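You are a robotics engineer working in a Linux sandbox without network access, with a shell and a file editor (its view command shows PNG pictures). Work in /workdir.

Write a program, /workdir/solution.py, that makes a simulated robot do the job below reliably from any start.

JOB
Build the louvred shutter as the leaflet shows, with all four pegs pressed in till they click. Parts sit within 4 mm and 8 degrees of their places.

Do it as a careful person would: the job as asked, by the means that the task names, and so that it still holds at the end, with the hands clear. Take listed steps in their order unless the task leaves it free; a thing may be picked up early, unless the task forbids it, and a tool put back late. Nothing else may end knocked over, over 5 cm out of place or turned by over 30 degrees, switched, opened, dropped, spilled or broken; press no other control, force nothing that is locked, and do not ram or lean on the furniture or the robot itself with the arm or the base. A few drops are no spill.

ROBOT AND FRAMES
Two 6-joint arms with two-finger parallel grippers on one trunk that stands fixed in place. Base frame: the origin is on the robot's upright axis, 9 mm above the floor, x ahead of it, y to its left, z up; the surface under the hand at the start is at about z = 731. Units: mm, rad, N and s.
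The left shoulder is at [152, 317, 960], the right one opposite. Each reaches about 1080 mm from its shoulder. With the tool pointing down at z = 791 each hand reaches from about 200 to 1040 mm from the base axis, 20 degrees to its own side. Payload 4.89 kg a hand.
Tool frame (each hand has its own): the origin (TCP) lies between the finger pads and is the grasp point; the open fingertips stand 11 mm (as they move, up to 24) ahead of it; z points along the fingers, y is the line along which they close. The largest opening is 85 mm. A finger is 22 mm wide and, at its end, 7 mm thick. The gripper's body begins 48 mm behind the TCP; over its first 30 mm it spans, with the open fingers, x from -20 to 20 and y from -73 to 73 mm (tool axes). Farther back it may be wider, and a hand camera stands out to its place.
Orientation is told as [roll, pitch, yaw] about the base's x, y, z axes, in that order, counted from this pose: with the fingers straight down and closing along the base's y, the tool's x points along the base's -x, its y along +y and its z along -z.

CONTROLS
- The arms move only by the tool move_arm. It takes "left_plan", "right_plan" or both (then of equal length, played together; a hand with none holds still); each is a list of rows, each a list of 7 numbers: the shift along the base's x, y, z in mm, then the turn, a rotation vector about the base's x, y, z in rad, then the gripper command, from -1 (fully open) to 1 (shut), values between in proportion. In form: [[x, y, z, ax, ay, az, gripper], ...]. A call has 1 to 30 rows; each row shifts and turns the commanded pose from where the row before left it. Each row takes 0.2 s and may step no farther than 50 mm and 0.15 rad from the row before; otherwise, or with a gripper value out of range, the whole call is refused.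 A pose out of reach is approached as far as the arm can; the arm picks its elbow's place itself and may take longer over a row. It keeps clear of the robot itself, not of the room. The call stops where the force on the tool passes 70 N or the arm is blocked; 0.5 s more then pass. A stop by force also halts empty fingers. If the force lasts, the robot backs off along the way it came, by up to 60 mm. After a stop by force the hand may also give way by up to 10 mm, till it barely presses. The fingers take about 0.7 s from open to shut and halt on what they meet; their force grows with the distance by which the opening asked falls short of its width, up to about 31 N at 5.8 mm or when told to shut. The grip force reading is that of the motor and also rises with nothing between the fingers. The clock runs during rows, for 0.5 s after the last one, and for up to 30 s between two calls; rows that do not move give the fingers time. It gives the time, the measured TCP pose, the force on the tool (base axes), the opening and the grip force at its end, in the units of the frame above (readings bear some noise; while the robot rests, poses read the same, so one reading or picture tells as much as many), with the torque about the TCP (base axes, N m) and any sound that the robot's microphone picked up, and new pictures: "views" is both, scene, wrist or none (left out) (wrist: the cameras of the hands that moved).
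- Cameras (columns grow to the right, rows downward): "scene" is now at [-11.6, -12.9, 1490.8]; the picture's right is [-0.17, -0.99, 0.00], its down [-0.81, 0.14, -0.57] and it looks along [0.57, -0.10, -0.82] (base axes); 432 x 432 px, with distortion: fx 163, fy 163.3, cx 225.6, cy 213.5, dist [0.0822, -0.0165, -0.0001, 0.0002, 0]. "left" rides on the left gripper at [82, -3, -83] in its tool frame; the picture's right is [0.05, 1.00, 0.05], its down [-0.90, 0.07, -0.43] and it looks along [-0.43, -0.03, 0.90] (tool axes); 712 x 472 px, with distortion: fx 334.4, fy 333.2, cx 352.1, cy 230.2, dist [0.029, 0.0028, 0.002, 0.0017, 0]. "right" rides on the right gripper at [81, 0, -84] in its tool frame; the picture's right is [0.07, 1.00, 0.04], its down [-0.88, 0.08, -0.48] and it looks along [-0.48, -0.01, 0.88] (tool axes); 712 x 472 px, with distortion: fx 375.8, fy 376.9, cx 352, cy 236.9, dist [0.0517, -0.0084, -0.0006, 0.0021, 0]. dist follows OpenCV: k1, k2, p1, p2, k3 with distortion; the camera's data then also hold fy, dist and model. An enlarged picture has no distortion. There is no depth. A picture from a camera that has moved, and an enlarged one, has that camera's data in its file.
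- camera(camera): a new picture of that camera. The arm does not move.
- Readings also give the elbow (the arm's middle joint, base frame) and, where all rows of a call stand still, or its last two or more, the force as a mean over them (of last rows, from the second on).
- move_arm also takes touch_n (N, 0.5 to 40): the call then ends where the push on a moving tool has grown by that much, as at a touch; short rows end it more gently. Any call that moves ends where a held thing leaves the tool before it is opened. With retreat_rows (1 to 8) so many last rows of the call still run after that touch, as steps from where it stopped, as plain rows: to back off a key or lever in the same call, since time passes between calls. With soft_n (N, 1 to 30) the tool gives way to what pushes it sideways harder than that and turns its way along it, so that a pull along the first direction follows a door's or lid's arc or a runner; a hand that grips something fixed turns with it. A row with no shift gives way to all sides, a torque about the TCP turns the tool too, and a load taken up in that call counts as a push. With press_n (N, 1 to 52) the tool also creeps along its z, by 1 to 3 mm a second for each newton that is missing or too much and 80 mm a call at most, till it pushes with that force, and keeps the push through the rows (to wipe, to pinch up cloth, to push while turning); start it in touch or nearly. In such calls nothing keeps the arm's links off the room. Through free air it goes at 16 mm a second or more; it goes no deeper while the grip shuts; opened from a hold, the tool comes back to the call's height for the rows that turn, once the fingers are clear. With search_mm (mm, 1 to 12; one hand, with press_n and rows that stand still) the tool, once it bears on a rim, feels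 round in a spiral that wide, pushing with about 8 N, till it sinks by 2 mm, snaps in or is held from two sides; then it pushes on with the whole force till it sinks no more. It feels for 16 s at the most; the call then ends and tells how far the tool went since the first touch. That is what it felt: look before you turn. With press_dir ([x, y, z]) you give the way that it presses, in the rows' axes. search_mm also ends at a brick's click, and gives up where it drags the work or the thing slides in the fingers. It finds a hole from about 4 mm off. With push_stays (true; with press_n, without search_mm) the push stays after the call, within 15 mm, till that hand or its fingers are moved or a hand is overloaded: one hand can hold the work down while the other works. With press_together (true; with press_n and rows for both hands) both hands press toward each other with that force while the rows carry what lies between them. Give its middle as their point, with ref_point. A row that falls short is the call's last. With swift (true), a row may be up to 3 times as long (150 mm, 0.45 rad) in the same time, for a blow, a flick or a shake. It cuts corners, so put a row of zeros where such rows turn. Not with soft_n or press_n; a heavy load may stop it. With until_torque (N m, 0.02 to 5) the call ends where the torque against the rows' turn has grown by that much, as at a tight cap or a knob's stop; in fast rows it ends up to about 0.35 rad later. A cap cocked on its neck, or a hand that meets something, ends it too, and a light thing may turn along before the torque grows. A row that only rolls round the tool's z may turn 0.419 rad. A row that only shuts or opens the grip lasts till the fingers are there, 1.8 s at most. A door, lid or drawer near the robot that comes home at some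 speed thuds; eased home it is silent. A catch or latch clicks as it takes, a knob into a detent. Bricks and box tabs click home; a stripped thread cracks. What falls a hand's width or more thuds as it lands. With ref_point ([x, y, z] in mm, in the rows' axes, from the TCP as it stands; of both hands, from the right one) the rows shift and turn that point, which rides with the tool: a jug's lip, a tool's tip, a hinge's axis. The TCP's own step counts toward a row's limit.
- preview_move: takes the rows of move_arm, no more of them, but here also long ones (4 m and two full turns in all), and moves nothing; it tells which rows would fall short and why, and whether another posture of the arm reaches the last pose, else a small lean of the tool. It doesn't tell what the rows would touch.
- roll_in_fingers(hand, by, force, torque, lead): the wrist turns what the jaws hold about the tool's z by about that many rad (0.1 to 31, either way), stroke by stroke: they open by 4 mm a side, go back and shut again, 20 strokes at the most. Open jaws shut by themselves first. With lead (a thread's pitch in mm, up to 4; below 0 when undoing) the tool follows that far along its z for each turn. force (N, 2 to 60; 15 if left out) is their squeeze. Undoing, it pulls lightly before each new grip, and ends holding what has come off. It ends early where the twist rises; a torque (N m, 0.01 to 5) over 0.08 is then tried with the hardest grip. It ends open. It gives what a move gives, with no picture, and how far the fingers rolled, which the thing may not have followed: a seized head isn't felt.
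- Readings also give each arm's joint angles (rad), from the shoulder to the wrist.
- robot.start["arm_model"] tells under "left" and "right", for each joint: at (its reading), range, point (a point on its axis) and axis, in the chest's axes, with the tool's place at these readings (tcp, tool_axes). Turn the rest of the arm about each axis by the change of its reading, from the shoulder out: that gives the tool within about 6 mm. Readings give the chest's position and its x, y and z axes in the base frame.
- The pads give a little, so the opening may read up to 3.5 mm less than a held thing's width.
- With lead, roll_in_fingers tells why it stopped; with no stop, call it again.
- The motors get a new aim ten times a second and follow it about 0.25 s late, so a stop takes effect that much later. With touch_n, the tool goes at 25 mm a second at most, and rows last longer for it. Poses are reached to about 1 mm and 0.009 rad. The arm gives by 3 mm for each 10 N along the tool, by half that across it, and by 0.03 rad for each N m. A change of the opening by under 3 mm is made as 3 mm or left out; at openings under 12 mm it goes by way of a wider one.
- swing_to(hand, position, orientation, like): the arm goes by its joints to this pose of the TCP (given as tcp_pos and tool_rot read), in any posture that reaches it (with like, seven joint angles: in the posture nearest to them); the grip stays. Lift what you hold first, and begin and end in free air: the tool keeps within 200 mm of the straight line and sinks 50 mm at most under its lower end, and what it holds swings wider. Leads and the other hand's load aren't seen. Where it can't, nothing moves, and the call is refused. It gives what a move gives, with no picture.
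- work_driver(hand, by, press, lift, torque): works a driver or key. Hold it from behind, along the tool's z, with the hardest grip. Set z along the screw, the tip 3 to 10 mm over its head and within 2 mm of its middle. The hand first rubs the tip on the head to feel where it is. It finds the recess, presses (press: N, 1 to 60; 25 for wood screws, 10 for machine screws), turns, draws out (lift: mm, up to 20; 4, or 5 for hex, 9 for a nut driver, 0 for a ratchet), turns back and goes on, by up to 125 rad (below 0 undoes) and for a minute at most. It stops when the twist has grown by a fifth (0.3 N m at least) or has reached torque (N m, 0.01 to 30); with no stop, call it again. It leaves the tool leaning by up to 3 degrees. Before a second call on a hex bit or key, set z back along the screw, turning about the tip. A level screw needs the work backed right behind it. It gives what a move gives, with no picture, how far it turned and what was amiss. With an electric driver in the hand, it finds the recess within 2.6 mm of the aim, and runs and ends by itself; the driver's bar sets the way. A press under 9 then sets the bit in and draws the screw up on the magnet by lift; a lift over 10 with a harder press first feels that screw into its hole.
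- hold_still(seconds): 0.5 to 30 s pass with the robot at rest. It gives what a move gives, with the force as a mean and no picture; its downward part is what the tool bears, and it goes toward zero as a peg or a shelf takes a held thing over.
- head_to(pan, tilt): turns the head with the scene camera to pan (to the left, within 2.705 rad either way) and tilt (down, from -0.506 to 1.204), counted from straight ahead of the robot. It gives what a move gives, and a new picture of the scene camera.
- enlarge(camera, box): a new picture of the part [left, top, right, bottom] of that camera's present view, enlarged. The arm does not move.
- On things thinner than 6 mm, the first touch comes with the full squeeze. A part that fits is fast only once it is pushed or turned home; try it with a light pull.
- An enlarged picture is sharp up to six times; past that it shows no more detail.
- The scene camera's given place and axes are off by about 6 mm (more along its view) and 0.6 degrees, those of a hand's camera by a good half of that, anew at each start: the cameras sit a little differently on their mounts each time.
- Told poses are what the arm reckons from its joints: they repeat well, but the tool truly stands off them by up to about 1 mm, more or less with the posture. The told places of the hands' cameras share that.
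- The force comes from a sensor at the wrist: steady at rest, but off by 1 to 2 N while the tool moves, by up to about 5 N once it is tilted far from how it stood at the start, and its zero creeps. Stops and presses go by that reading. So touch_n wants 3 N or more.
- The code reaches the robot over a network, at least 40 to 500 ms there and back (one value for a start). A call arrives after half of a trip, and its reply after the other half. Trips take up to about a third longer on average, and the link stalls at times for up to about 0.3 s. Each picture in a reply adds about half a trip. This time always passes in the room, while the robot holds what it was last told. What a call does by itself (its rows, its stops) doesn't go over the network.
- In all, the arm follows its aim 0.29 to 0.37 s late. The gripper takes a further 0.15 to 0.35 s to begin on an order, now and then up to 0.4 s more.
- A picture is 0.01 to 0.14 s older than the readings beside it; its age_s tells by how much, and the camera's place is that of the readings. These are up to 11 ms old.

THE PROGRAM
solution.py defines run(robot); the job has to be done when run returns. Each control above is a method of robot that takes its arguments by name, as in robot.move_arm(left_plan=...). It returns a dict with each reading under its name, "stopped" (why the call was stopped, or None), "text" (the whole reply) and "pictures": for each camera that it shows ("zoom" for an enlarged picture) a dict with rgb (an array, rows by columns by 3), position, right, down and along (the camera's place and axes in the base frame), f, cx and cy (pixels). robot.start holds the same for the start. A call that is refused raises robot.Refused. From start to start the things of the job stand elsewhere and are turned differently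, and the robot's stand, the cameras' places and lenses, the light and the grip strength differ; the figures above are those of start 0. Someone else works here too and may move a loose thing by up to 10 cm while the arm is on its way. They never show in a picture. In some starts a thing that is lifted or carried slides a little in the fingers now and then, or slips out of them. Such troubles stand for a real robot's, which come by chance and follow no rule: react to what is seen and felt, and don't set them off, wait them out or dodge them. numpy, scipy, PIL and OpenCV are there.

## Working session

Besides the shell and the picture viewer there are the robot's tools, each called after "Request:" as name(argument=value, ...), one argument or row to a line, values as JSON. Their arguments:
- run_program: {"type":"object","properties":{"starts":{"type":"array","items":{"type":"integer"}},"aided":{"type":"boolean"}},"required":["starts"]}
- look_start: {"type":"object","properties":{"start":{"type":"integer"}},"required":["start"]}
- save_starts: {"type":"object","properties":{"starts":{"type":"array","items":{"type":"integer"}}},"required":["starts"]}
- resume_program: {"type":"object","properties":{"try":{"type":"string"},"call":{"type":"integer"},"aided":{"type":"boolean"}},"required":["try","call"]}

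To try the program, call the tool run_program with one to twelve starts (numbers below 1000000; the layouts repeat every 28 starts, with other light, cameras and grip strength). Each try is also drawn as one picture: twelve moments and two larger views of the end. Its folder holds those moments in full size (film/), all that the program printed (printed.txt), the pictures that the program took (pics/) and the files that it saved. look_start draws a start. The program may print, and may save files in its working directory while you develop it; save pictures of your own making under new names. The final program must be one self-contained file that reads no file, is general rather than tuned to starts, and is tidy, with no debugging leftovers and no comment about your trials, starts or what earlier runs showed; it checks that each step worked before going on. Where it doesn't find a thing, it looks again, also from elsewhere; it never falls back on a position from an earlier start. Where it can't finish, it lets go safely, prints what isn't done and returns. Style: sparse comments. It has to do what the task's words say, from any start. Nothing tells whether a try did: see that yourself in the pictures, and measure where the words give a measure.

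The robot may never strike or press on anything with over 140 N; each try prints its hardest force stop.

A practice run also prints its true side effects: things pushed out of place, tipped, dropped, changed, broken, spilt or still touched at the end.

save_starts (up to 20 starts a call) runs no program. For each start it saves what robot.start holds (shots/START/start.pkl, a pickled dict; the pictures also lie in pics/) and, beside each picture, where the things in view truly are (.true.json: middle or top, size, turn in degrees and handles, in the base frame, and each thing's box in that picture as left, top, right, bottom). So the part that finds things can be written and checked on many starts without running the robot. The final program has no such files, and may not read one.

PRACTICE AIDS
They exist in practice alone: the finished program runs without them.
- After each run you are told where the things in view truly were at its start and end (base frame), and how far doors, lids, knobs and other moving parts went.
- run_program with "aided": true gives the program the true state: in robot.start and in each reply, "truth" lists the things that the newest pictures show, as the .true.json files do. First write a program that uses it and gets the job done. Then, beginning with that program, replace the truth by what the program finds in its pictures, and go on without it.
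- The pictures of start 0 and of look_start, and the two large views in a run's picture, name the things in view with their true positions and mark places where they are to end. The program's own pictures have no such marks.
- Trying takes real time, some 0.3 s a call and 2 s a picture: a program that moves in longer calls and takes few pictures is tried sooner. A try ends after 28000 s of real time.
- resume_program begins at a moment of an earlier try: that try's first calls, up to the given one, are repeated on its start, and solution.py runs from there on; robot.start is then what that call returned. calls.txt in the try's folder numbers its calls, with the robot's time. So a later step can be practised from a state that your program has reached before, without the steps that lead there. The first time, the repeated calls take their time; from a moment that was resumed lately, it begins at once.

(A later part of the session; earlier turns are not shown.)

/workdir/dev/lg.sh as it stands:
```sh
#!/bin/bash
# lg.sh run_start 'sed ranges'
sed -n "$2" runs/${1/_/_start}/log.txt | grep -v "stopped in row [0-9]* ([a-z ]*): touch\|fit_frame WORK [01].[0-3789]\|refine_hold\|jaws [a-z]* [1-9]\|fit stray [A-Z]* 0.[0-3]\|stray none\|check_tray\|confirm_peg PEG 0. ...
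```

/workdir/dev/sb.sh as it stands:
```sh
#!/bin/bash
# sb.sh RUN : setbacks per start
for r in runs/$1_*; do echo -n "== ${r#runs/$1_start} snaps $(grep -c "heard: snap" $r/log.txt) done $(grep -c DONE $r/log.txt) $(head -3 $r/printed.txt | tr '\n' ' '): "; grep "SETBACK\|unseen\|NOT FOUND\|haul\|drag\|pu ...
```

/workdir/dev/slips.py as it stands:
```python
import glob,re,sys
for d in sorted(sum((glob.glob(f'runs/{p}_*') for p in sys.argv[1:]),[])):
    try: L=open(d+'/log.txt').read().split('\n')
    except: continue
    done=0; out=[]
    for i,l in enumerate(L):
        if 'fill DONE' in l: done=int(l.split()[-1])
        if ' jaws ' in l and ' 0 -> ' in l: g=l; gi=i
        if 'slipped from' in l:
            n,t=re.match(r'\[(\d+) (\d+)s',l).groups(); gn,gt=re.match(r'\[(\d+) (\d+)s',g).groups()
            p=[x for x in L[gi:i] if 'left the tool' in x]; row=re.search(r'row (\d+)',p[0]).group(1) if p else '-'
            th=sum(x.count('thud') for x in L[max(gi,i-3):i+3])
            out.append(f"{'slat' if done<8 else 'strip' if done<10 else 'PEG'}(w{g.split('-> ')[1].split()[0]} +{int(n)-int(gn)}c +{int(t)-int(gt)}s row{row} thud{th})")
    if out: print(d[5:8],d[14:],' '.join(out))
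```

Request:
run_program(
  starts=[424,425,426,428,431,434,436,439,441,442,443,445],
  aided=true,
)

```text
start 424: the program ran to its end; ended at 768 s after 410 calls; force stops 0; side effects: none; picture: runs/027_start424/film.png
truly, at the start (base frame, mm): white shutter frame middle [764.0, -315.0, 768.0], turned -109.0 degrees; teal slat middle [863.0, 145.0, 775.0], turned 72.0 degrees; teal slat middle [852.0, 111.0, 775.0], turned 72.0 degrees; teal slat middle [841.0, 76.0, 775.0], turned 72.0 degrees; teal slat middle [830.0, 42.0, 775.0], turned 72.0 degrees; teal slat middle [819.0, 8.0, 775.0], turned 72.0 degrees; teal slat middle [808.0, -27.0, 775.0], turned 72.0 degrees; teal slat middle [797.0, -61.0, 775.0], turned 72.0 degrees; teal slat middle [787.0, -95.0, 775.0], turned 72.0 degrees; white cover strip middle [700.0, -524.0, 769.0], turned -26.0 degrees; white cover strip middle [652.0, -589.0, 769.0], turned 162.0 degrees; wooden peg middle [566.0, -370.0, 753.0], turned 154.0 degrees; wooden peg middle [609.0, -646.0, 776.0], turned 59.0 degrees; wooden peg middle [670.0, -653.0, 776.0], turned 80.0 degrees; wooden peg middle [560.0, -420.0, 753.0], turned -108.0 degrees; slat board middle [825.0, 25.0, 757.0], turned -108.0 degrees
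truly, at the end (base frame, mm): white shutter frame middle [764.0, -314.0, 768.0], turned -110.0 degrees; teal slat middle [729.0, -412.0, 767.0], turned 70.0 degrees; teal slat middle [800.0, -215.0, 767.0], turned 70.0 degrees; teal slat middle [790.0, -243.0, 767.0], turned 70.0 degrees; teal slat middle [769.0, -300.0, 767.0], turned 70.0 degrees; teal slat middle [760.0, -328.0, 767.0], turned 70.0 degrees; teal slat middle [779.0, -271.0, 767.0], turned -110.0 degrees; teal slat middle [750.0, -356.0, 767.0], turned -110.0 degrees; teal slat middle [739.0, -384.0, 767.0], turned -110.0 degrees; white cover strip middle [674.0, -283.0, 793.0], turned 70.0 degrees; white cover strip middle [855.0, -346.0, 793.0], turned 70.0 degrees; wooden peg middle [821.0, -441.0, 794.0], turned -5.0 degrees; folded red t-shirt middle [893.0, 443.0, 776.0], turned -103.0 degrees; folded red t-shirt middle [902.0, 433.0, 755.0], turned -106.0 degrees; peg board middle [667.0, -591.0, 763.0], turned -116.0 degrees

start 425: the program ran to its end; ended at 905 s after 419 calls; force stops 0; side effects: none; picture: runs/027_start425/film.png
truly, at the start (base frame, mm): white shutter frame middle [795.0, -71.0, 759.0], turned -86.0 degrees; teal slat middle [781.0, 405.0, 766.0], turned 81.0 degrees; teal slat middle [775.0, 370.0, 766.0], turned 81.0 degrees; teal slat middle [769.0, 334.0, 766.0], turned 81.0 degrees; teal slat middle [763.0, 298.0, 766.0], turned 81.0 degrees; teal slat middle [758.0, 263.0, 766.0], turned 81.0 degrees; teal slat middle [752.0, 227.0, 766.0], turned 81.0 degrees; teal slat middle [746.0, 192.0, 766.0], turned 81.0 degrees; teal slat middle [740.0, 156.0, 766.0], turned 81.0 degrees; white cover strip middle [709.0, -272.0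, 760.0], turned 166.0 degrees; white cover strip middle [750.0, -363.0, 760.0], turned 179.0 degrees; wooden peg middle [631.0, -438.0, 754.0], turned -56.0 degrees; wooden peg middle [732.0, -410.0, 767.0], turned -72.0 degrees; wooden peg middle [792.0, -407.0, 767.0], turned 126.0 degrees; wooden peg middle [800.0, -481.0, 744.0], turned 121.0 degrees; slat board middle [760.0, 281.0, 748.0], turned -99.0 degrees
truly, at the end (base frame, mm): white shutter frame middle [794.0, -71.0, 759.0], turned -86.0 degrees; teal slat middle [788.0, 5.0, 758.0], turned 94.0 degrees; teal slat middle [790.0, -25.0, 758.0], turned 94.0 degrees; teal slat middle [786.0, 35.0, 758.0], turned 94.0 degrees; teal slat middle [793.0, -55.0, 758.0], turned 94.0 degrees; teal slat middle [803.0, -175.0, 758.0], turned 94.0 degrees; teal slat middle [796.0, -85.0, 758.0], turned 94.0 degrees; teal slat middle [800.0, -145.0, 758.0], turned 94.0 degrees; teal slat middle [798.0, -115.0, 758.0], turned 94.0 degrees; white cover strip middle [699.0, -77.0, 784.0], turned 94.0 degrees; white cover strip middle [890.0, -64.0, 784.0], turned -86.0 degrees; wooden peg middle [898.0, -163.0, 785.0], turned -170.0 degrees; wooden peg middle [691.0, 22.0, 785.0], turned -53.0 degrees; wooden peg middle [706.0, -178.0, 785.0], turned 144.0 degrees; wooden peg middle [882.0, 36.0, 785.0], turned -152.0 degrees; folded red t-shirt middle [740.0, 688.0, 767.0], turned -89.0 degrees

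start 426: the program ran to its end; ended at 934 s after 455 calls; force stops 0; side effects: none; picture: runs/027_start426/film.png
truly, at the start (base frame, mm): white shutter frame middle [807.0, -14.0, 767.0], turned -72.0 degrees; teal slat middle [725.0, 445.0, 774.0], turned 109.0 degrees; teal slat middle [736.0, 411.0, 774.0], turned 109.0 degrees; teal slat middle [748.0, 377.0, 774.0], turned 109.0 degrees; teal slat middle [760.0, 343.0, 774.0], turned 109.0 degrees; teal slat middle [771.0, 309.0, 774.0], turned 109.0 degrees; teal slat middle [783.0, 275.0, 774.0], turned 109.0 degrees; teal slat middle [795.0, 241.0, 774.0], turned 109.0 degrees; teal slat middle [806.0, 207.0, 774.0], turned 109.0 degrees; white cover strip middle [851.0, -261.0, 768.0], turned -157.0 degrees; white cover strip middle [864.0, -324.0, 768.0], turned -159.0 degrees; wooden peg middle [761.0, -429.0, 755.0], turned -165.0 degrees; wooden peg middle [878.0, -392.0, 775.0], turned 115.0 degrees; wooden peg middle [941.0, -393.0, 774.0], turned 1.0 degrees; slat board middle [765.0, 326.0, 756.0], turned -71.0 degrees
truly, at the end (base frame, mm): white shutter frame middle [806.0, -14.0, 767.0], turned -73.0 degrees; teal slat middle [802.0, 2.0, 766.0], turned 107.0 degrees; teal slat middle [774.0, 87.0, 766.0], turned 107.0 degrees; teal slat middle [793.0, 30.0, 766.0], turned 107.0 degrees; teal slat middle [784.0, 59.0, 766.0], turned 107.0 degrees; teal slat middle [837.0, -113.0, 766.0], turned 107.0 degrees; teal slat middle [810.0, -27.0, 766.0], turned 107.0 degrees; teal slat middle [819.0, -56.0, 766.0], turned 107.0 degrees; teal slat middle [829.0, -84.0, 766.0], turned 107.0 degrees; white cover strip middle [898.0, 14.0, 792.0], turned -73.0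 degrees; white cover strip middle [714.0, -42.0, 792.0], turned -73.0 degrees; wooden peg middle [927.0, -81.0, 793.0], turned -160.0 degrees; wooden peg middle [685.0, 53.0, 793.0], turned 34.0 degrees; wooden peg middle [868.0, 110.0, 793.0], turned -148.0 degrees; folded red t-shirt middle [664.0, 719.0, 775.0], turned -79.0 degrees; folded red t-shirt middle [676.0, 714.0, 754.0], turned -81.0 degrees

start 428: the program ran to its end; ended at 801 s after 423 calls; force stops 0; side effects: none; picture: runs/027_start428/film.png
truly, at the start (base frame, mm): white shutter frame middle [765.0, -219.0, 756.0], turned -92.0 degrees; teal slat middle [847.0, 248.0, 763.0], turned 86.0 degrees; teal slat middle [844.0, 212.0, 763.0], turned 86.0 degrees; teal slat middle [842.0, 176.0, 763.0], turned 86.0 degrees; teal slat middle [839.0, 140.0, 763.0], turned 86.0 degrees; teal slat middle [837.0, 104.0, 763.0], turned 86.0 degrees; teal slat middle [835.0, 68.0, 763.0], turned 86.0 degrees; teal slat middle [832.0, 32.0, 763.0], turned 86.0 degrees; teal slat middle [830.0, -4.0, 763.0], turned 86.0 degrees; white cover strip middle [761.0, -447.0, 757.0], turned -11.0 degrees; white cover strip middle [722.0, -518.0, 757.0], turned 177.0 degrees; wooden peg middle [545.0, -568.0, 741.0], turned -5.0 degrees; wooden peg middle [703.0, -601.0, 764.0], turned -116.0 degrees; wooden peg middle [748.0, -567.0, 764.0], turned -63.0 degrees; peg board middle [743.0, -530.0, 751.0], turned -96.0 degrees; slat board middle [838.0, 122.0, 745.0], turned -94.0 degrees
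truly, at the end (base frame, mm): white shutter frame middle [765.0, -219.0, 756.0], turned -92.0 degrees; teal slat middle [769.0, -114.0, 755.0], turned 88.0 degrees; teal slat middle [762.0, -324.0, 755.0], turned 88.0 degrees; teal slat middle [765.0, -234.0, 755.0], turned 88.0 degrees; teal slat middle [767.0, -174.0, 755.0], turned 88.0 degrees; teal slat middle [766.0, -204.0, 755.0], turned 88.0 degrees; teal slat middle [767.0, -144.0, 755.0], turned 88.0 degrees; teal slat middle [762.0, -263.0, 755.0], turned 88.0 degrees; teal slat middle [763.0, -294.0, 755.0], turned 88.0 degrees; white cover strip middle [861.0, -222.0, 781.0], turned 88.0 degrees; white cover strip middle [669.0, -216.0, 781.0], turned -92.0 degrees; wooden peg middle [857.0, -323.0, 782.0], turned -87.0 degrees; folded red t-shirt middle [849.0, 533.0, 764.0], turned -97.0 degrees; folded red t-shirt middle [858.0, 524.0, 743.0], turned -99.0 degrees; peg board middle [743.0, -530.0, 751.0], turned -96.0 degrees

start 431: the program ran to its end; ended at 944 s after 456 calls; force stops 0; side effects: none; picture: runs/027_start431/film.png
truly, at the start (base frame, mm): white shutter frame middle [741.0, 91.0, 756.0], turned 94.0 degrees; teal slat middle [655.0, 554.0, 763.0], turned 117.0 degrees; teal slat middle [671.0, 522.0, 763.0], turned 117.0 degrees; teal slat middle [688.0, 490.0, 763.0], turned 117.0 degrees; teal slat middle [704.0, 458.0, 763.0], turned 117.0 degrees; teal slat middle [721.0, 426.0, 763.0], turned 117.0 degrees; teal slat middle [737.0, 394.0, 763.0], turned 117.0 degrees; teal slat middle [754.0, 362.0, 763.0], turned 117.0 degrees; teal slat middle [770.0, 329.0, 763.0], turned 117.0 degrees; white cover strip middle [831.0, -111.0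, 757.0], turned -168.0 degrees; white cover strip middle [840.0, -191.0, 757.0], turned 6.0 degrees; wooden peg middle [726.0, -341.0, 741.0], turned -174.0 degrees; wooden peg middle [814.0, -256.0, 764.0], turned -125.0 degrees; wooden peg middle [874.0, -252.0, 764.0], turned -92.0 degrees; wooden peg middle [995.0, -228.0, 745.0], turned -12.0 degrees; slat board middle [713.0, 442.0, 745.0], turned -63.0 degrees
truly, at the end (base frame, mm): white shutter frame middle [741.0, 91.0, 756.0], turned 94.0 degrees; teal slat middle [747.0, -14.0, 755.0], turned -86.0 degrees; teal slat middle [740.0, 105.0, 755.0], turned -86.0 degrees; teal slat middle [743.0, 46.0, 755.0], turned 94.0 degrees; teal slat middle [736.0, 165.0, 755.0], turned -86.0 degrees; teal slat middle [734.0, 195.0, 755.0], turned -86.0 degrees; teal slat middle [738.0, 135.0, 755.0], turned -86.0 degrees; teal slat middle [742.0, 76.0, 755.0], turned 94.0 degrees; teal slat middle [746.0, 16.0, 755.0], turned 94.0 degrees; white cover strip middle [837.0, 97.0, 781.0], turned 94.0 degrees; white cover strip middle [645.0, 85.0, 781.0], turned -87.0 degrees; wooden peg middle [843.0, -3.0, 782.0], turned -121.0 degrees; wooden peg middle [651.0, -15.0, 782.0], turned -107.0 degrees; wooden peg middle [639.0, 185.0, 782.0], turned 128.0 degrees; wooden peg middle [831.0, 197.0, 782.0], turned 122.0 degrees; folded red t-shirt middle [606.0, 828.0, 764.0], turned -79.0 degrees

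start 434: the program ran to its end; ended at 975 s after 459 calls; force stops 0; side effects: none; picture: runs/027_start434/film.png
truly, at the start (base frame, mm): white shutter frame middle [886.0, -42.0, 755.0], turned -72.0 degrees; teal slat middle [755.0, 416.0, 762.0], turned 99.0 degrees; teal slat middle [760.0, 380.0, 762.0], turned 99.0 degrees; teal slat middle [766.0, 345.0, 762.0], turned 99.0 degrees; teal slat middle [771.0, 309.0, 762.0], turned 99.0 degrees; teal slat middle [777.0, 274.0, 762.0], turned 99.0 degrees; teal slat middle [783.0, 238.0, 762.0], turned 99.0 degrees; teal slat middle [788.0, 202.0, 762.0], turned 99.0 degrees; teal slat middle [794.0, 167.0, 762.0], turned 99.0 degrees; white cover strip middle [892.0, -247.0, 756.0], turned -163.0 degrees; white cover strip middle [900.0, -329.0, 756.0], turned -167.0 degrees; wooden peg middle [981.0, -458.0, 740.0], turned -158.0 degrees; wooden peg middle [885.0, -397.0, 764.0], turned 125.0 degrees; wooden peg middle [944.0, -384.0, 764.0], turned 155.0 degrees; wooden peg middle [1076.0, -248.0, 740.0], turned 61.0 degrees; slat board middle [774.0, 291.0, 744.0], turned -81.0 degrees
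truly, at the end (base frame, mm): white shutter frame middle [886.0, -40.0, 755.0], turned -72.0 degrees; teal slat middle [862.0, 32.0, 755.0], turned -72.0 degrees; teal slat middle [854.0, 61.0, 755.0], turned 108.0 degrees; teal slat middle [917.0, -139.0, 755.0], turned 108.0 degrees; teal slat middle [882.0, -24.0, 755.0], turned 108.0 degrees; teal slat middle [872.0, 4.0, 755.0], turned 108.0 degrees; teal slat middle [908.0, -111.0, 755.0], turned 108.0 degrees; teal slat middle [899.0, -82.0, 755.0], turned 108.0 degrees; teal slat middle [890.0, -53.0, 755.0], turned 108.0 degrees; white cover strip middle [794.0, -69.0, 780.0], turned -72.0 degrees; white cover strip middle [977.0, -10.0, 780.0], turned -72.0 degrees; wooden peg middle [824.0, -164.0, 782.0], turned -10.0 degrees; wooden peg middle [1007.0, -106.0, 782.0], turned 143.0 degrees; wooden peg middle [764.0, 27.0, 782.0], turned -174.0 degrees; wooden peg middle [947.0, 85.0, 782.0], turned -151.0 degrees; folded red t-shirt middle [622.0, 682.0, 764.0], turned -76.0 degrees

start 436: the program ran to its end; ended at 1147 s after 515 calls; force stops 0; side effects: none; picture: runs/027_start436/film.png
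truly, at the start (base frame, mm): white shutter frame middle [815.0, -40.0, 757.0], turned -162.0 degrees; teal slat middle [713.0, -345.0, 764.0], turned -172.0 degrees; teal slat middle [748.0, -340.0, 764.0], turned -172.0 degrees; teal slat middle [784.0, -335.0, 764.0], turned -172.0 degrees; teal slat middle [819.0, -329.0, 764.0], turned -172.0 degrees; teal slat middle [855.0, -324.0, 764.0], turned -172.0 degrees; teal slat middle [891.0, -319.0, 764.0], turned -172.0 degrees; teal slat middle [926.0, -314.0, 764.0], turned -172.0 degrees; teal slat middle [962.0, -308.0, 764.0], turned -172.0 degrees; white cover strip middle [880.0, 307.0, 758.0], turned 90.0 degrees; white cover strip middle [802.0, 331.0, 758.0], turned 87.0 degrees; wooden peg middle [691.0, -478.0, 742.0], turned -123.0 degrees; wooden peg middle [715.0, 336.0, 763.0], turned -125.0 degrees; wooden peg middle [741.0, 280.0, 765.0], turned 13.0 degrees; wooden peg middle [826.0, -448.0, 742.0], turned -86.0 degrees; peg board middle [795.0, 313.0, 752.0], turned -177.0 degrees
truly, at the end (base frame, mm): white shutter frame middle [817.0, -40.0, 757.0], turned -162.0 degrees; teal slat middle [888.0, -15.0, 756.0], turned -162.0 degrees; teal slat middle [860.0, -25.0, 756.0], turned -162.0 degrees; teal slat middle [917.0, -7.0, 756.0], turned -162.0 degrees; teal slat middle [832.0, -35.0, 756.0], turned -162.0 degrees; teal slat middle [718.0, -72.0, 756.0], turned 18.0 degrees; teal slat middle [774.0, -53.0, 756.0], turned 18.0 degrees; teal slat middle [803.0, -44.0, 756.0], turned 18.0 degrees; teal slat middle [746.0, -63.0, 756.0], turned 18.0 degrees; white cover strip middle [787.0, 52.0, 782.0], turned -162.0 degrees; white cover strip middle [847.0, -130.0, 782.0],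 turned -162.0 degrees; wooden peg middle [752.0, -162.0, 783.0], turned -163.0 degrees; wooden peg middle [881.0, 83.0, 783.0], turned -136.0 degrees; wooden peg middle [692.0, 20.0, 783.0], turned -88.0 degrees; wooden peg middle [942.0, -99.0, 783.0], turned -46.0 degrees; folded red t-shirt middle [753.0, 713.0, 765.0], turned -87.0 degrees

start 439: the program ran to its end; ended at 881 s after 449 calls; force stops 0; side effects: none; picture: runs/027_start439/film.png
truly, at the start (base frame, mm): white shutter frame middle [846.0, -55.0, 770.0], turned -95.0 degrees; teal slat middle [861.0, 420.0, 777.0], turned 87.0 degrees; teal slat middle [859.0, 384.0, 777.0], turned 87.0 degrees; teal slat middle [857.0, 349.0, 777.0], turned 87.0 degrees; teal slat middle [855.0, 313.0, 777.0], turned 87.0 degrees; teal slat middle [853.0, 277.0, 777.0], turned 87.0 degrees; teal slat middle [850.0, 241.0, 777.0], turned 87.0 degrees; teal slat middle [848.0, 205.0, 777.0], turned 86.0 degrees; teal slat middle [846.0, 169.0, 777.0], turned 87.0 degrees; white cover strip middle [794.0, -292.0, 771.0], turned 155.0 degrees; white cover strip middle [796.0, -381.0, 771.0], turned 159.0 degrees; wooden peg middle [627.0, -118.0, 755.0], turned 57.0 degrees; wooden peg middle [753.0, -419.0, 778.0], turned -44.0 degrees; wooden peg middle [790.0, -451.0, 778.0], turned -163.0 degrees; wooden peg middle [642.0, -387.0, 761.0], turned -171.0 degrees; slat board middle [854.0, 295.0, 759.0], turned -93.0 degrees
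truly, at the end (base frame, mm): white shutter frame middle [846.0, -55.0, 770.0], turned -95.0 degrees; teal slat middle [845.0, -69.0, 769.0], turned 85.0 degrees; teal slat middle [849.0, -39.0, 769.0], turned 85.0 degrees; teal slat middle [855.0, 51.0, 769.0], turned 85.0 degrees; teal slat middle [853.0, 21.0, 769.0], turned 85.0 degrees; teal slat middle [850.0, -9.0, 769.0], turned 85.0 degrees; teal slat middle [842.0, -99.0, 769.0], turned 85.0 degrees; teal slat middle [837.0, -159.0, 769.0], turned 85.0 degrees; teal slat middle [840.0, -129.0, 769.0], turned 85.0 degrees; white cover strip middle [751.0, -47.0, 795.0], turned 85.0 degrees; white cover strip middle [942.0, -63.0, 795.0], turned -95.0 degrees; wooden peg middle [934.0, -163.0, 796.0], turned -172.0 degrees; wooden peg middle [759.0, 53.0, 796.0], turned 162.0 degrees; wooden peg middle [951.0, 37.0, 796.0], turned 125.0 degrees; folded red t-shirt middle [784.0, 692.0, 778.0], turned -90.0 degrees; folded red t-shirt middle [794.0, 684.0, 757.0], turned -92.0 degrees

start 441: the program ran to its end; ended at 1093 s after 472 calls; force stops 0; side effects: none; picture: runs/027_start441/film.png
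truly, at the start (base frame, mm): white shutter frame middle [870.0, -9.0, 761.0], turned -82.0 degrees; teal slat middle [770.0, 437.0, 768.0], turned 91.0 degrees; teal slat middle [771.0, 401.0, 768.0], turned 91.0 degrees; teal slat middle [771.0, 365.0, 768.0], turned 91.0 degrees; teal slat middle [772.0, 329.0, 768.0], turned 91.0 degrees; teal slat middle [773.0, 293.0, 768.0], turned 91.0 degrees; teal slat middle [774.0, 257.0, 768.0], turned 91.0 degrees; teal slat middle [775.0, 221.0, 768.0], turned 91.0 degrees; teal slat middle [776.0, 185.0, 768.0], turned 91.0 degrees; white cover strip middle [906.0, -231.0, 762.0], turned 6.0 degrees; white cover strip middle [962.0, -294.0, 762.0], turned 4.0 degrees; wooden peg middle [850.0, -398.0, 756.0], turned 62.0 degrees; wooden peg middle [891.0, -363.0, 770.0], turned 13.0 degrees; wooden peg middle [940.0, -377.0, 769.0], turned -155.0 degrees; wooden peg middle [999.0, -445.0, 746.0], turned -143.0 degrees; slat board middle [773.0, 311.0, 750.0], turned -89.0 degrees
truly, at the end (base frame, mm): white shutter frame middle [871.0, -9.0, 761.0], turned -82.0 degrees; teal slat middle [869.0, 6.0, 761.0], turned 98.0 degrees; teal slat middle [865.0, 36.0, 761.0], turned 98.0 degrees; teal slat middle [857.0, 96.0, 761.0], turned 98.0 degrees; teal slat middle [860.0, 66.0, 761.0], turned 98.0 degrees; teal slat middle [886.0, -112.0, 761.0], turned 98.0 degrees; teal slat middle [873.0, -23.0, 761.0], turned 98.0 degrees; teal slat middle [876.0, -53.0, 761.0], turned 98.0 degrees; teal slat middle [880.0, -83.0, 761.0], turned 98.0 degrees; white cover strip middle [965.0, 4.0, 786.0], turned 98.0 degrees; white cover strip middle [775.0, -22.0, 786.0], turned 98.0 degrees; wooden peg middle [979.0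, -95.0, 788.0], turned -167.0 degrees; wooden peg middle [789.0, -121.0, 788.0], turned -39.0 degrees; wooden peg middle [762.0, 77.0, 788.0], turned -116.0 degrees; wooden peg middle [952.0, 103.0, 788.0], turned -154.0 degrees; folded red t-shirt middle [673.0, 703.0, 770.0], turned -79.0 degrees

start 442: the program ran to its end; ended at 869 s after 429 calls; force stops 0; side effects: none; picture: runs/027_start442/film.png
truly, at the start (base frame, mm): white shutter frame middle [788.0, -88.0, 754.0], turned -96.0 degrees; teal slat middle [852.0, 367.0, 761.0], turned 77.0 degrees; teal slat middle [844.0, 332.0, 761.0], turned 78.0 degrees; teal slat middle [837.0, 297.0, 761.0], turned 78.0 degrees; teal slat middle [829.0, 261.0, 761.0], turned 78.0 degrees; teal slat middle [821.0, 226.0, 761.0], turned 78.0 degrees; teal slat middle [814.0, 191.0, 761.0], turned 78.0 degrees; teal slat middle [806.0, 156.0, 761.0], turned 78.0 degrees; teal slat middle [798.0, 121.0, 761.0], turned 78.0 degrees; white cover strip middle [721.0, -299.0, 755.0], turned 168.0 degrees; white cover strip middle [744.0, -390.0, 755.0], turned 170.0 degrees; wooden peg middle [572.0, -316.0, 739.0], turned 131.0 degrees; wooden peg middle [701.0, -437.0, 762.0], turned 19.0 degrees; wooden peg middle [761.0, -439.0, 762.0], turned 117.0 degrees; wooden peg middle [712.0, -470.0, 749.0], turned 60.0 degrees; peg board middle [733.0, -383.0, 749.0], turned -92.0 degrees
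truly, at the end (base frame, mm): white shutter frame middle [789.0, -87.0, 754.0], turned -96.0 degrees; teal slat middle [787.0, -102.0, 753.0], turned 84.0 degrees; teal slat middle [791.0, -72.0, 753.0], turned 84.0 degrees; teal slat middle [794.0, -42.0, 753.0], turned 84.0 degrees; teal slat middle [800.0, 18.0, 753.0], turned 84.0 degrees; teal slat middle [796.0, -12.0, 753.0], turned 84.0 degrees; teal slat middle [777.0, -191.0, 753.0], turned 84.0 degrees; teal slat middle [780.0, -161.0, 753.0], turned 84.0 degrees; teal slat middle [783.0, -131.0, 753.0], turned 84.0 degrees; white cover strip middle [884.0, -98.0, 779.0], turned 84.0 degrees; white cover strip middle [693.0, -77.0, 779.0], turned -96.0 degrees; wooden peg middle [895.0, 1.0, 780.0], turned -171.0 degrees; wooden peg middle [704.0, 23.0, 780.0], turned 73.0 degrees; wooden peg middle [682.0, -176.0, 780.0], turned 142.0 degrees; wooden peg middle [873.0, -197.0, 780.0], turned -180.0 degrees; folded red t-shirt middle [875.0, 667.0, 762.0], turned -99.0 degrees

start 443: the program ran to its end; ended at 891 s after 428 calls; force stops 1, the hardest at 70 N; side effects: none; picture: runs/027_start443/film.png
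truly, at the start (base frame, mm): white shutter frame middle [805.0, -106.0, 772.0], turned -92.0 degrees; teal slat middle [821.0, 341.0, 779.0], turned 91.0 degrees; teal slat middle [822.0, 305.0, 779.0], turned 91.0 degrees; teal slat middle [822.0, 269.0, 779.0], turned 91.0 degrees; teal slat middle [823.0, 233.0, 779.0], turned 91.0 degrees; teal slat middle [824.0, 197.0, 779.0], turned 91.0 degrees; teal slat middle [825.0, 161.0, 779.0], turned 91.0 degrees; teal slat middle [826.0, 125.0, 779.0], turned 91.0 degrees; teal slat middle [826.0, 89.0, 779.0], turned 91.0 degrees; white cover strip middle [830.0, -337.0, 765.0], turned -7.0 degrees; white cover strip middle [797.0, -420.0, 773.0], turned -20.0 degrees; wooden peg middle [750.0, -487.0, 781.0], turned -97.0 degrees; wooden peg middle [799.0, -516.0, 779.0], turned 177.0 degrees; wooden peg middle [621.0, -257.0, 757.0], turned -18.0 degrees; peg board middle [787.0, -436.0, 767.0], turned -97.0 degrees; slat board middle [824.0, 215.0, 761.0], turned -89.0 degrees
truly, at the end (base frame, mm): white shutter frame middle [802.0, -106.0, 772.0], turned -92.0 degrees; teal slat middle [806.0, 0.0, 772.0], turned 88.0 degrees; teal slat middle [805.0, -30.0, 772.0], turned 88.0 degrees; teal slat middle [803.0, -60.0, 772.0], turned 88.0 degrees; teal slat middle [803.0, -90.0, 772.0], turned 88.0 degrees; teal slat middle [798.0, -210.0, 772.0], turned 88.0 degrees; teal slat middle [801.0, -120.0, 772.0], turned 88.0 degrees; teal slat middle [799.0, -180.0, 772.0], turned 88.0 degrees; teal slat middle [800.0, -150.0, 772.0], turned 88.0 degrees; white cover strip middle [706.0, -102.0, 797.0], turned 88.0 degrees; white cover strip middle [898.0, -110.0, 797.0], turned 88.0 degrees; wooden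 peg middle [894.0, -210.0, 799.0], turned -140.0 degrees; wooden peg middle [702.0, -202.0, 799.0], turned -129.0 degrees; wooden peg middle [710.0, -2.0, 799.0], turned 129.0 degrees; wooden peg middle [902.0, -10.0, 799.0], turned -159.0 degrees; folded red t-shirt middle [785.0, 621.0, 781.0], turned -91.0 degrees

start 445: the program ran to its end; ended at 799 s after 413 calls; force stops 0; side effects: none; picture: runs/027_start445/film.png
truly, at the start (base frame, mm): white shutter frame middle [847.0, -78.0, 759.0], turned -88.0 degrees; teal slat middle [769.0, 400.0, 766.0], turned 107.0 degrees; teal slat middle [779.0, 365.0, 766.0], turned 107.0 degrees; teal slat middle [789.0, 331.0, 766.0], turned 107.0 degrees; teal slat middle [800.0, 296.0, 766.0], turned 107.0 degrees; teal slat middle [810.0, 262.0, 766.0], turned 107.0 degrees; teal slat middle [820.0, 228.0, 766.0], turned 107.0 degrees; teal slat middle [831.0, 193.0, 766.0], turned 107.0 degrees; teal slat middle [841.0, 159.0, 766.0], turned 107.0 degrees; white cover strip middle [828.0, -277.0, 760.0], turned 2.0 degrees; white cover strip middle [821.0, -347.0, 760.0], turned -175.0 degrees; wooden peg middle [750.0, -501.0, 744.0], turned -137.0 degrees; wooden peg middle [821.0, -413.0, 767.0], turned -140.0 degrees; wooden peg middle [881.0, -410.0, 767.0], turned -129.0 degrees; wooden peg middle [869.0, -509.0, 744.0], turned -108.0 degrees; slat board middle [805.0, 279.0, 748.0], turned -73.0 degrees
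truly, at the end (base frame, mm): white shutter frame middle [847.0, -78.0, 759.0], turned -88.0 degrees; teal slat middle [843.0, 28.0, 758.0], turned 92.0 degrees; teal slat middle [845.0, -2.0, 758.0], turned 92.0 degrees; teal slat middle [844.0, -32.0, 758.0], turned 92.0 degrees; teal slat middle [850.0, -182.0, 758.0], turned 92.0 degrees; teal slat middle [846.0, -62.0, 758.0], turned 92.0 degrees; teal slat middle [848.0, -92.0, 758.0], turned 92.0 degrees; teal slat middle [850.0, -152.0, 758.0], turned 92.0 degrees; teal slat middle [848.0, -122.0, 758.0], turned 92.0 degrees; white cover strip middle [751.0, -82.0, 784.0], turned 92.0 degrees; white cover strip middle [942.0, -74.0, 784.0], turned -88.0 degrees; wooden peg middle [939.0, 26.0, 785.0], turned 41.0 degrees; wooden peg middle [747.0, 19.0, 785.0], turned -138.0 degrees; wooden peg middle [946.0, -174.0, 785.0], turned -163.0 degrees; folded red t-shirt middle [761.0, 686.0, 767.0], turned -86.0 degrees; folded red t-shirt middle [773.0, 679.0, 746.0], turned -89.0 degrees
```

```bash
cd /workdir && ls && cat build.sh && dev/sb.sh 027 2>&1 | cut -c1-220 | head -80
```

```text
__pycache__
build.sh
dev
dump.py
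pics
runs
sheet.py
shots
solution.py
src
src_v1
src_v2
src_v3
src_v4
src_v5
src_v6
start0
v
#!/bin/bash
cd /workdir; cat src/*.py "$@" > solution.py; python -m py_compile solution.py
== 424 snaps 4 done 14 : 
== 425 snaps 4 done 14 : 
== 426 snaps 4 done 14 : [428] frame?;
== 428 snaps 4 done 14 : 
== 431 snaps 4 done 14 : [407] slip;
== 434 snaps 4 done 14 : [340] the grip missed;
== 436 snaps 4 done 14 : [60] the grip missed;[380] the grip missed;
== 439 snaps 4 done 14 : [346] frame?;[420] frame?;
== 441 snaps 4 done 14 : [252] slip;
== 442 snaps 4 done 14 : 
== 443 snaps 4 done 14 : 
== 445 snaps 4 done 14 : 
```

```bash
cd /workdir && export OMP_NUM_THREADS=1 OPENBLAS_NUM_THREADS=1 && python dev/slips.py 027 2>&1 | cut -c1-200 | head -60; cat dev/lc.sh dev/sb.sh
```

```text
027 431 PEG(w16.0 +3c +4s row7 thud0)
027 441 strip(w40.0 +1c +1s row6 thud0)
#!/bin/bash
# lc.sh run_start from to  (call numbers)
r=$(awk -v a=$2 -v b=$3 '{n=substr($1,2)+0; if(n>=a&&n<=b){if(!f)f=NR; l=NR}} END{print f","l"p"}' runs/${1/_/_start}/log.txt); dev/lg.sh $1 $r
#!/bin/bash
# sb.sh RUN : setbacks per start
for r in runs/$1_*; do echo -n "== ${r#runs/$1_start} snaps $(grep -c "heard: snap" $r/log.txt) done $(grep -c DONE $r/log.txt) $(head -3 $r/printed.txt | tr '\n' ' '): "; grep "SETBACK\|unseen\|NOT FOUND\|haul\|drag\|push_on\|Traceback" $r/log.txt | sed 's/ [0-9]*s r[0-9]*\]/]/; s/SETBACK [a-z_]* //; s/a part slipped from the fingers/slip/; s/the frame does not show where it was/frame?/; s/  */ /g' | cut -c1-70 | tr '\n' ';'; echo; done
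```

```bash
cd /workdir && ls runs/027_start443 | head -20; grep -n -i "stop\|force" runs/027_start443/log.txt | cut -c1-220 | grep -v -i "touch" | head -20; cat dev/lg.sh
```

```text
calls.txt
f051_check_hold.pkl
f053_check_hold.pkl
f053_fit_frame.pkl
f059_check_hold.pkl
f063_fit_frame.pkl
f063_sitting.pkl
f072_check_hold.pkl
f074_check_hold.pkl
f074_fit_frame.pkl
f080_check_hold.pkl
f084_fit_frame.pkl
f084_sitting.pkl
f093_check_hold.pkl
f095_check_hold.pkl
f095_fit_frame.pkl
f101_check_hold.pkl
f105_fit_frame.pkl
f105_sitting.pkl
f114_check_hold.pkl
203:[330 668s r1023]   ! right stopped in row 5 (right hand): the force on the tool passed its limit at 70 N (the readings are from after the stop); the commanded pose is now the measured one ['heard: snap', 'stops so fa
204:[330 668s r1023] play PRESS [709.   -3.  841.4] F[-1.1  0.7  1.6] op 0.0 {'stopped': 'stopped in row 5 (right hand): the force on the tool passed its limit at 70 N (the readings are from after the stop); the commande
205:[331 670s r1027]   ! right  ['stops so far: 1, the hardest at 70 N'] F [0.1, 0.5, -0.5] op 0.0
206:[332 672s r1029]   ! right  ['stops so far: 1, the hardest at 70 N'] F [0.4, 0.2, -0.6] op 0.0
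208:[333 677s r1034]   ! right  ['stops so far: 1, the hardest at 70 N'] F [0.1, 0.4, -0.6] op 85.1
212:[335 687s r1050]   ! right  ['stops so far: 1, the hardest at 70 N'] F [0.8, 1.4, -1.5] op 85.1
213:[337 689s r1053]   ! right  ['stops so far: 1, the hardest at 70 N'] F [1.0, 0.4, -1.5] op 85.1
214:[339 692s r1055]   ! right  ['stops so far: 1, the hardest at 70 N'] F [1.0, 1.0, -0.9] op 34.4
215:[340 694s r1057]   ! right  ['stops so far: 1, the hardest at 70 N'] F [0.7, 1.2, -1.0] op 34.4
217:[341 696s r1060]   ! right  ['stops so far: 1, the hardest at 70 N'] F [0.7, 1.3, -1.0] op 16.0
219:[342 698s r1062]   ! right  ['stops so far: 1, the hardest at 70 N'] F [1.1, 1.0, -1.8] op 16.0
221:[344 705s r1074]   ! right  ['stops so far: 1, the hardest at 70 N'] F [0.0, -0.1, -1.3] op 16.0
222:[345 707s r1076]   ! right  ['stops so far: 1, the hardest at 70 N'] F [-0.8, 0.1, -1.2] op 16.0
224:[347 711s r1083]   ! left  ['stops so far: 1, the hardest at 70 N'] F [1.1, 0.3, 0.4] op 85.1
225:[349 715s r1090]   ! left  ['stops so far: 1, the hardest at 70 N'] F [-0.7, -0.2, -0.2] op 85.1
229:[352 718s r1098]   ! right  ['stops so far: 1, the hardest at 70 N'] F [-0.7, 0.2, -1.5] op 16.0
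230:[353 719s r1106]   ! right  ['stops so far: 1, the hardest at 70 N'] F [-0.7, 0.9, -1.7] op 15.6
234:[355 722s r1118]   ! right  ['stops so far: 1, the hardest at 70 N'] F [0.0, 0.6, -1.5] op 22.8
236:[356 724s r1119]   ! right  ['stops so far: 1, the hardest at 70 N'] F [-0.2, 0.0, -2.7] op 22.8
237:[357 729s r1124]   ! right  ['stops so far: 1, the hardest at 70 N'] F [0.5, 0.8, -1.4] op 85.1
#!/bin/bash
# lg.sh run_start 'sed ranges'
sed -n "$2" runs/${1/_/_start}/log.txt | grep -v "stopped in row [0-9]* ([a-z ]*): touch\|fit_frame WORK [01].[0-3789]\|refine_hold\|jaws [a-z]* [1-9]\|fit stray [A-Z]* 0.[0-3]\|stray none\|check_tray\|confirm_peg PEG 0.[0-4]" | sed 's/ [0-9]*s r[0-9]*\]/]/; s/  */ /g' | cut -c1-130 | grep -v "feel left \[[ -]*[01]\.[0-9 ] *[ -]*[01]\.[0-9 ] *[ -]*[01]\.[0-9 ]*\]"
```

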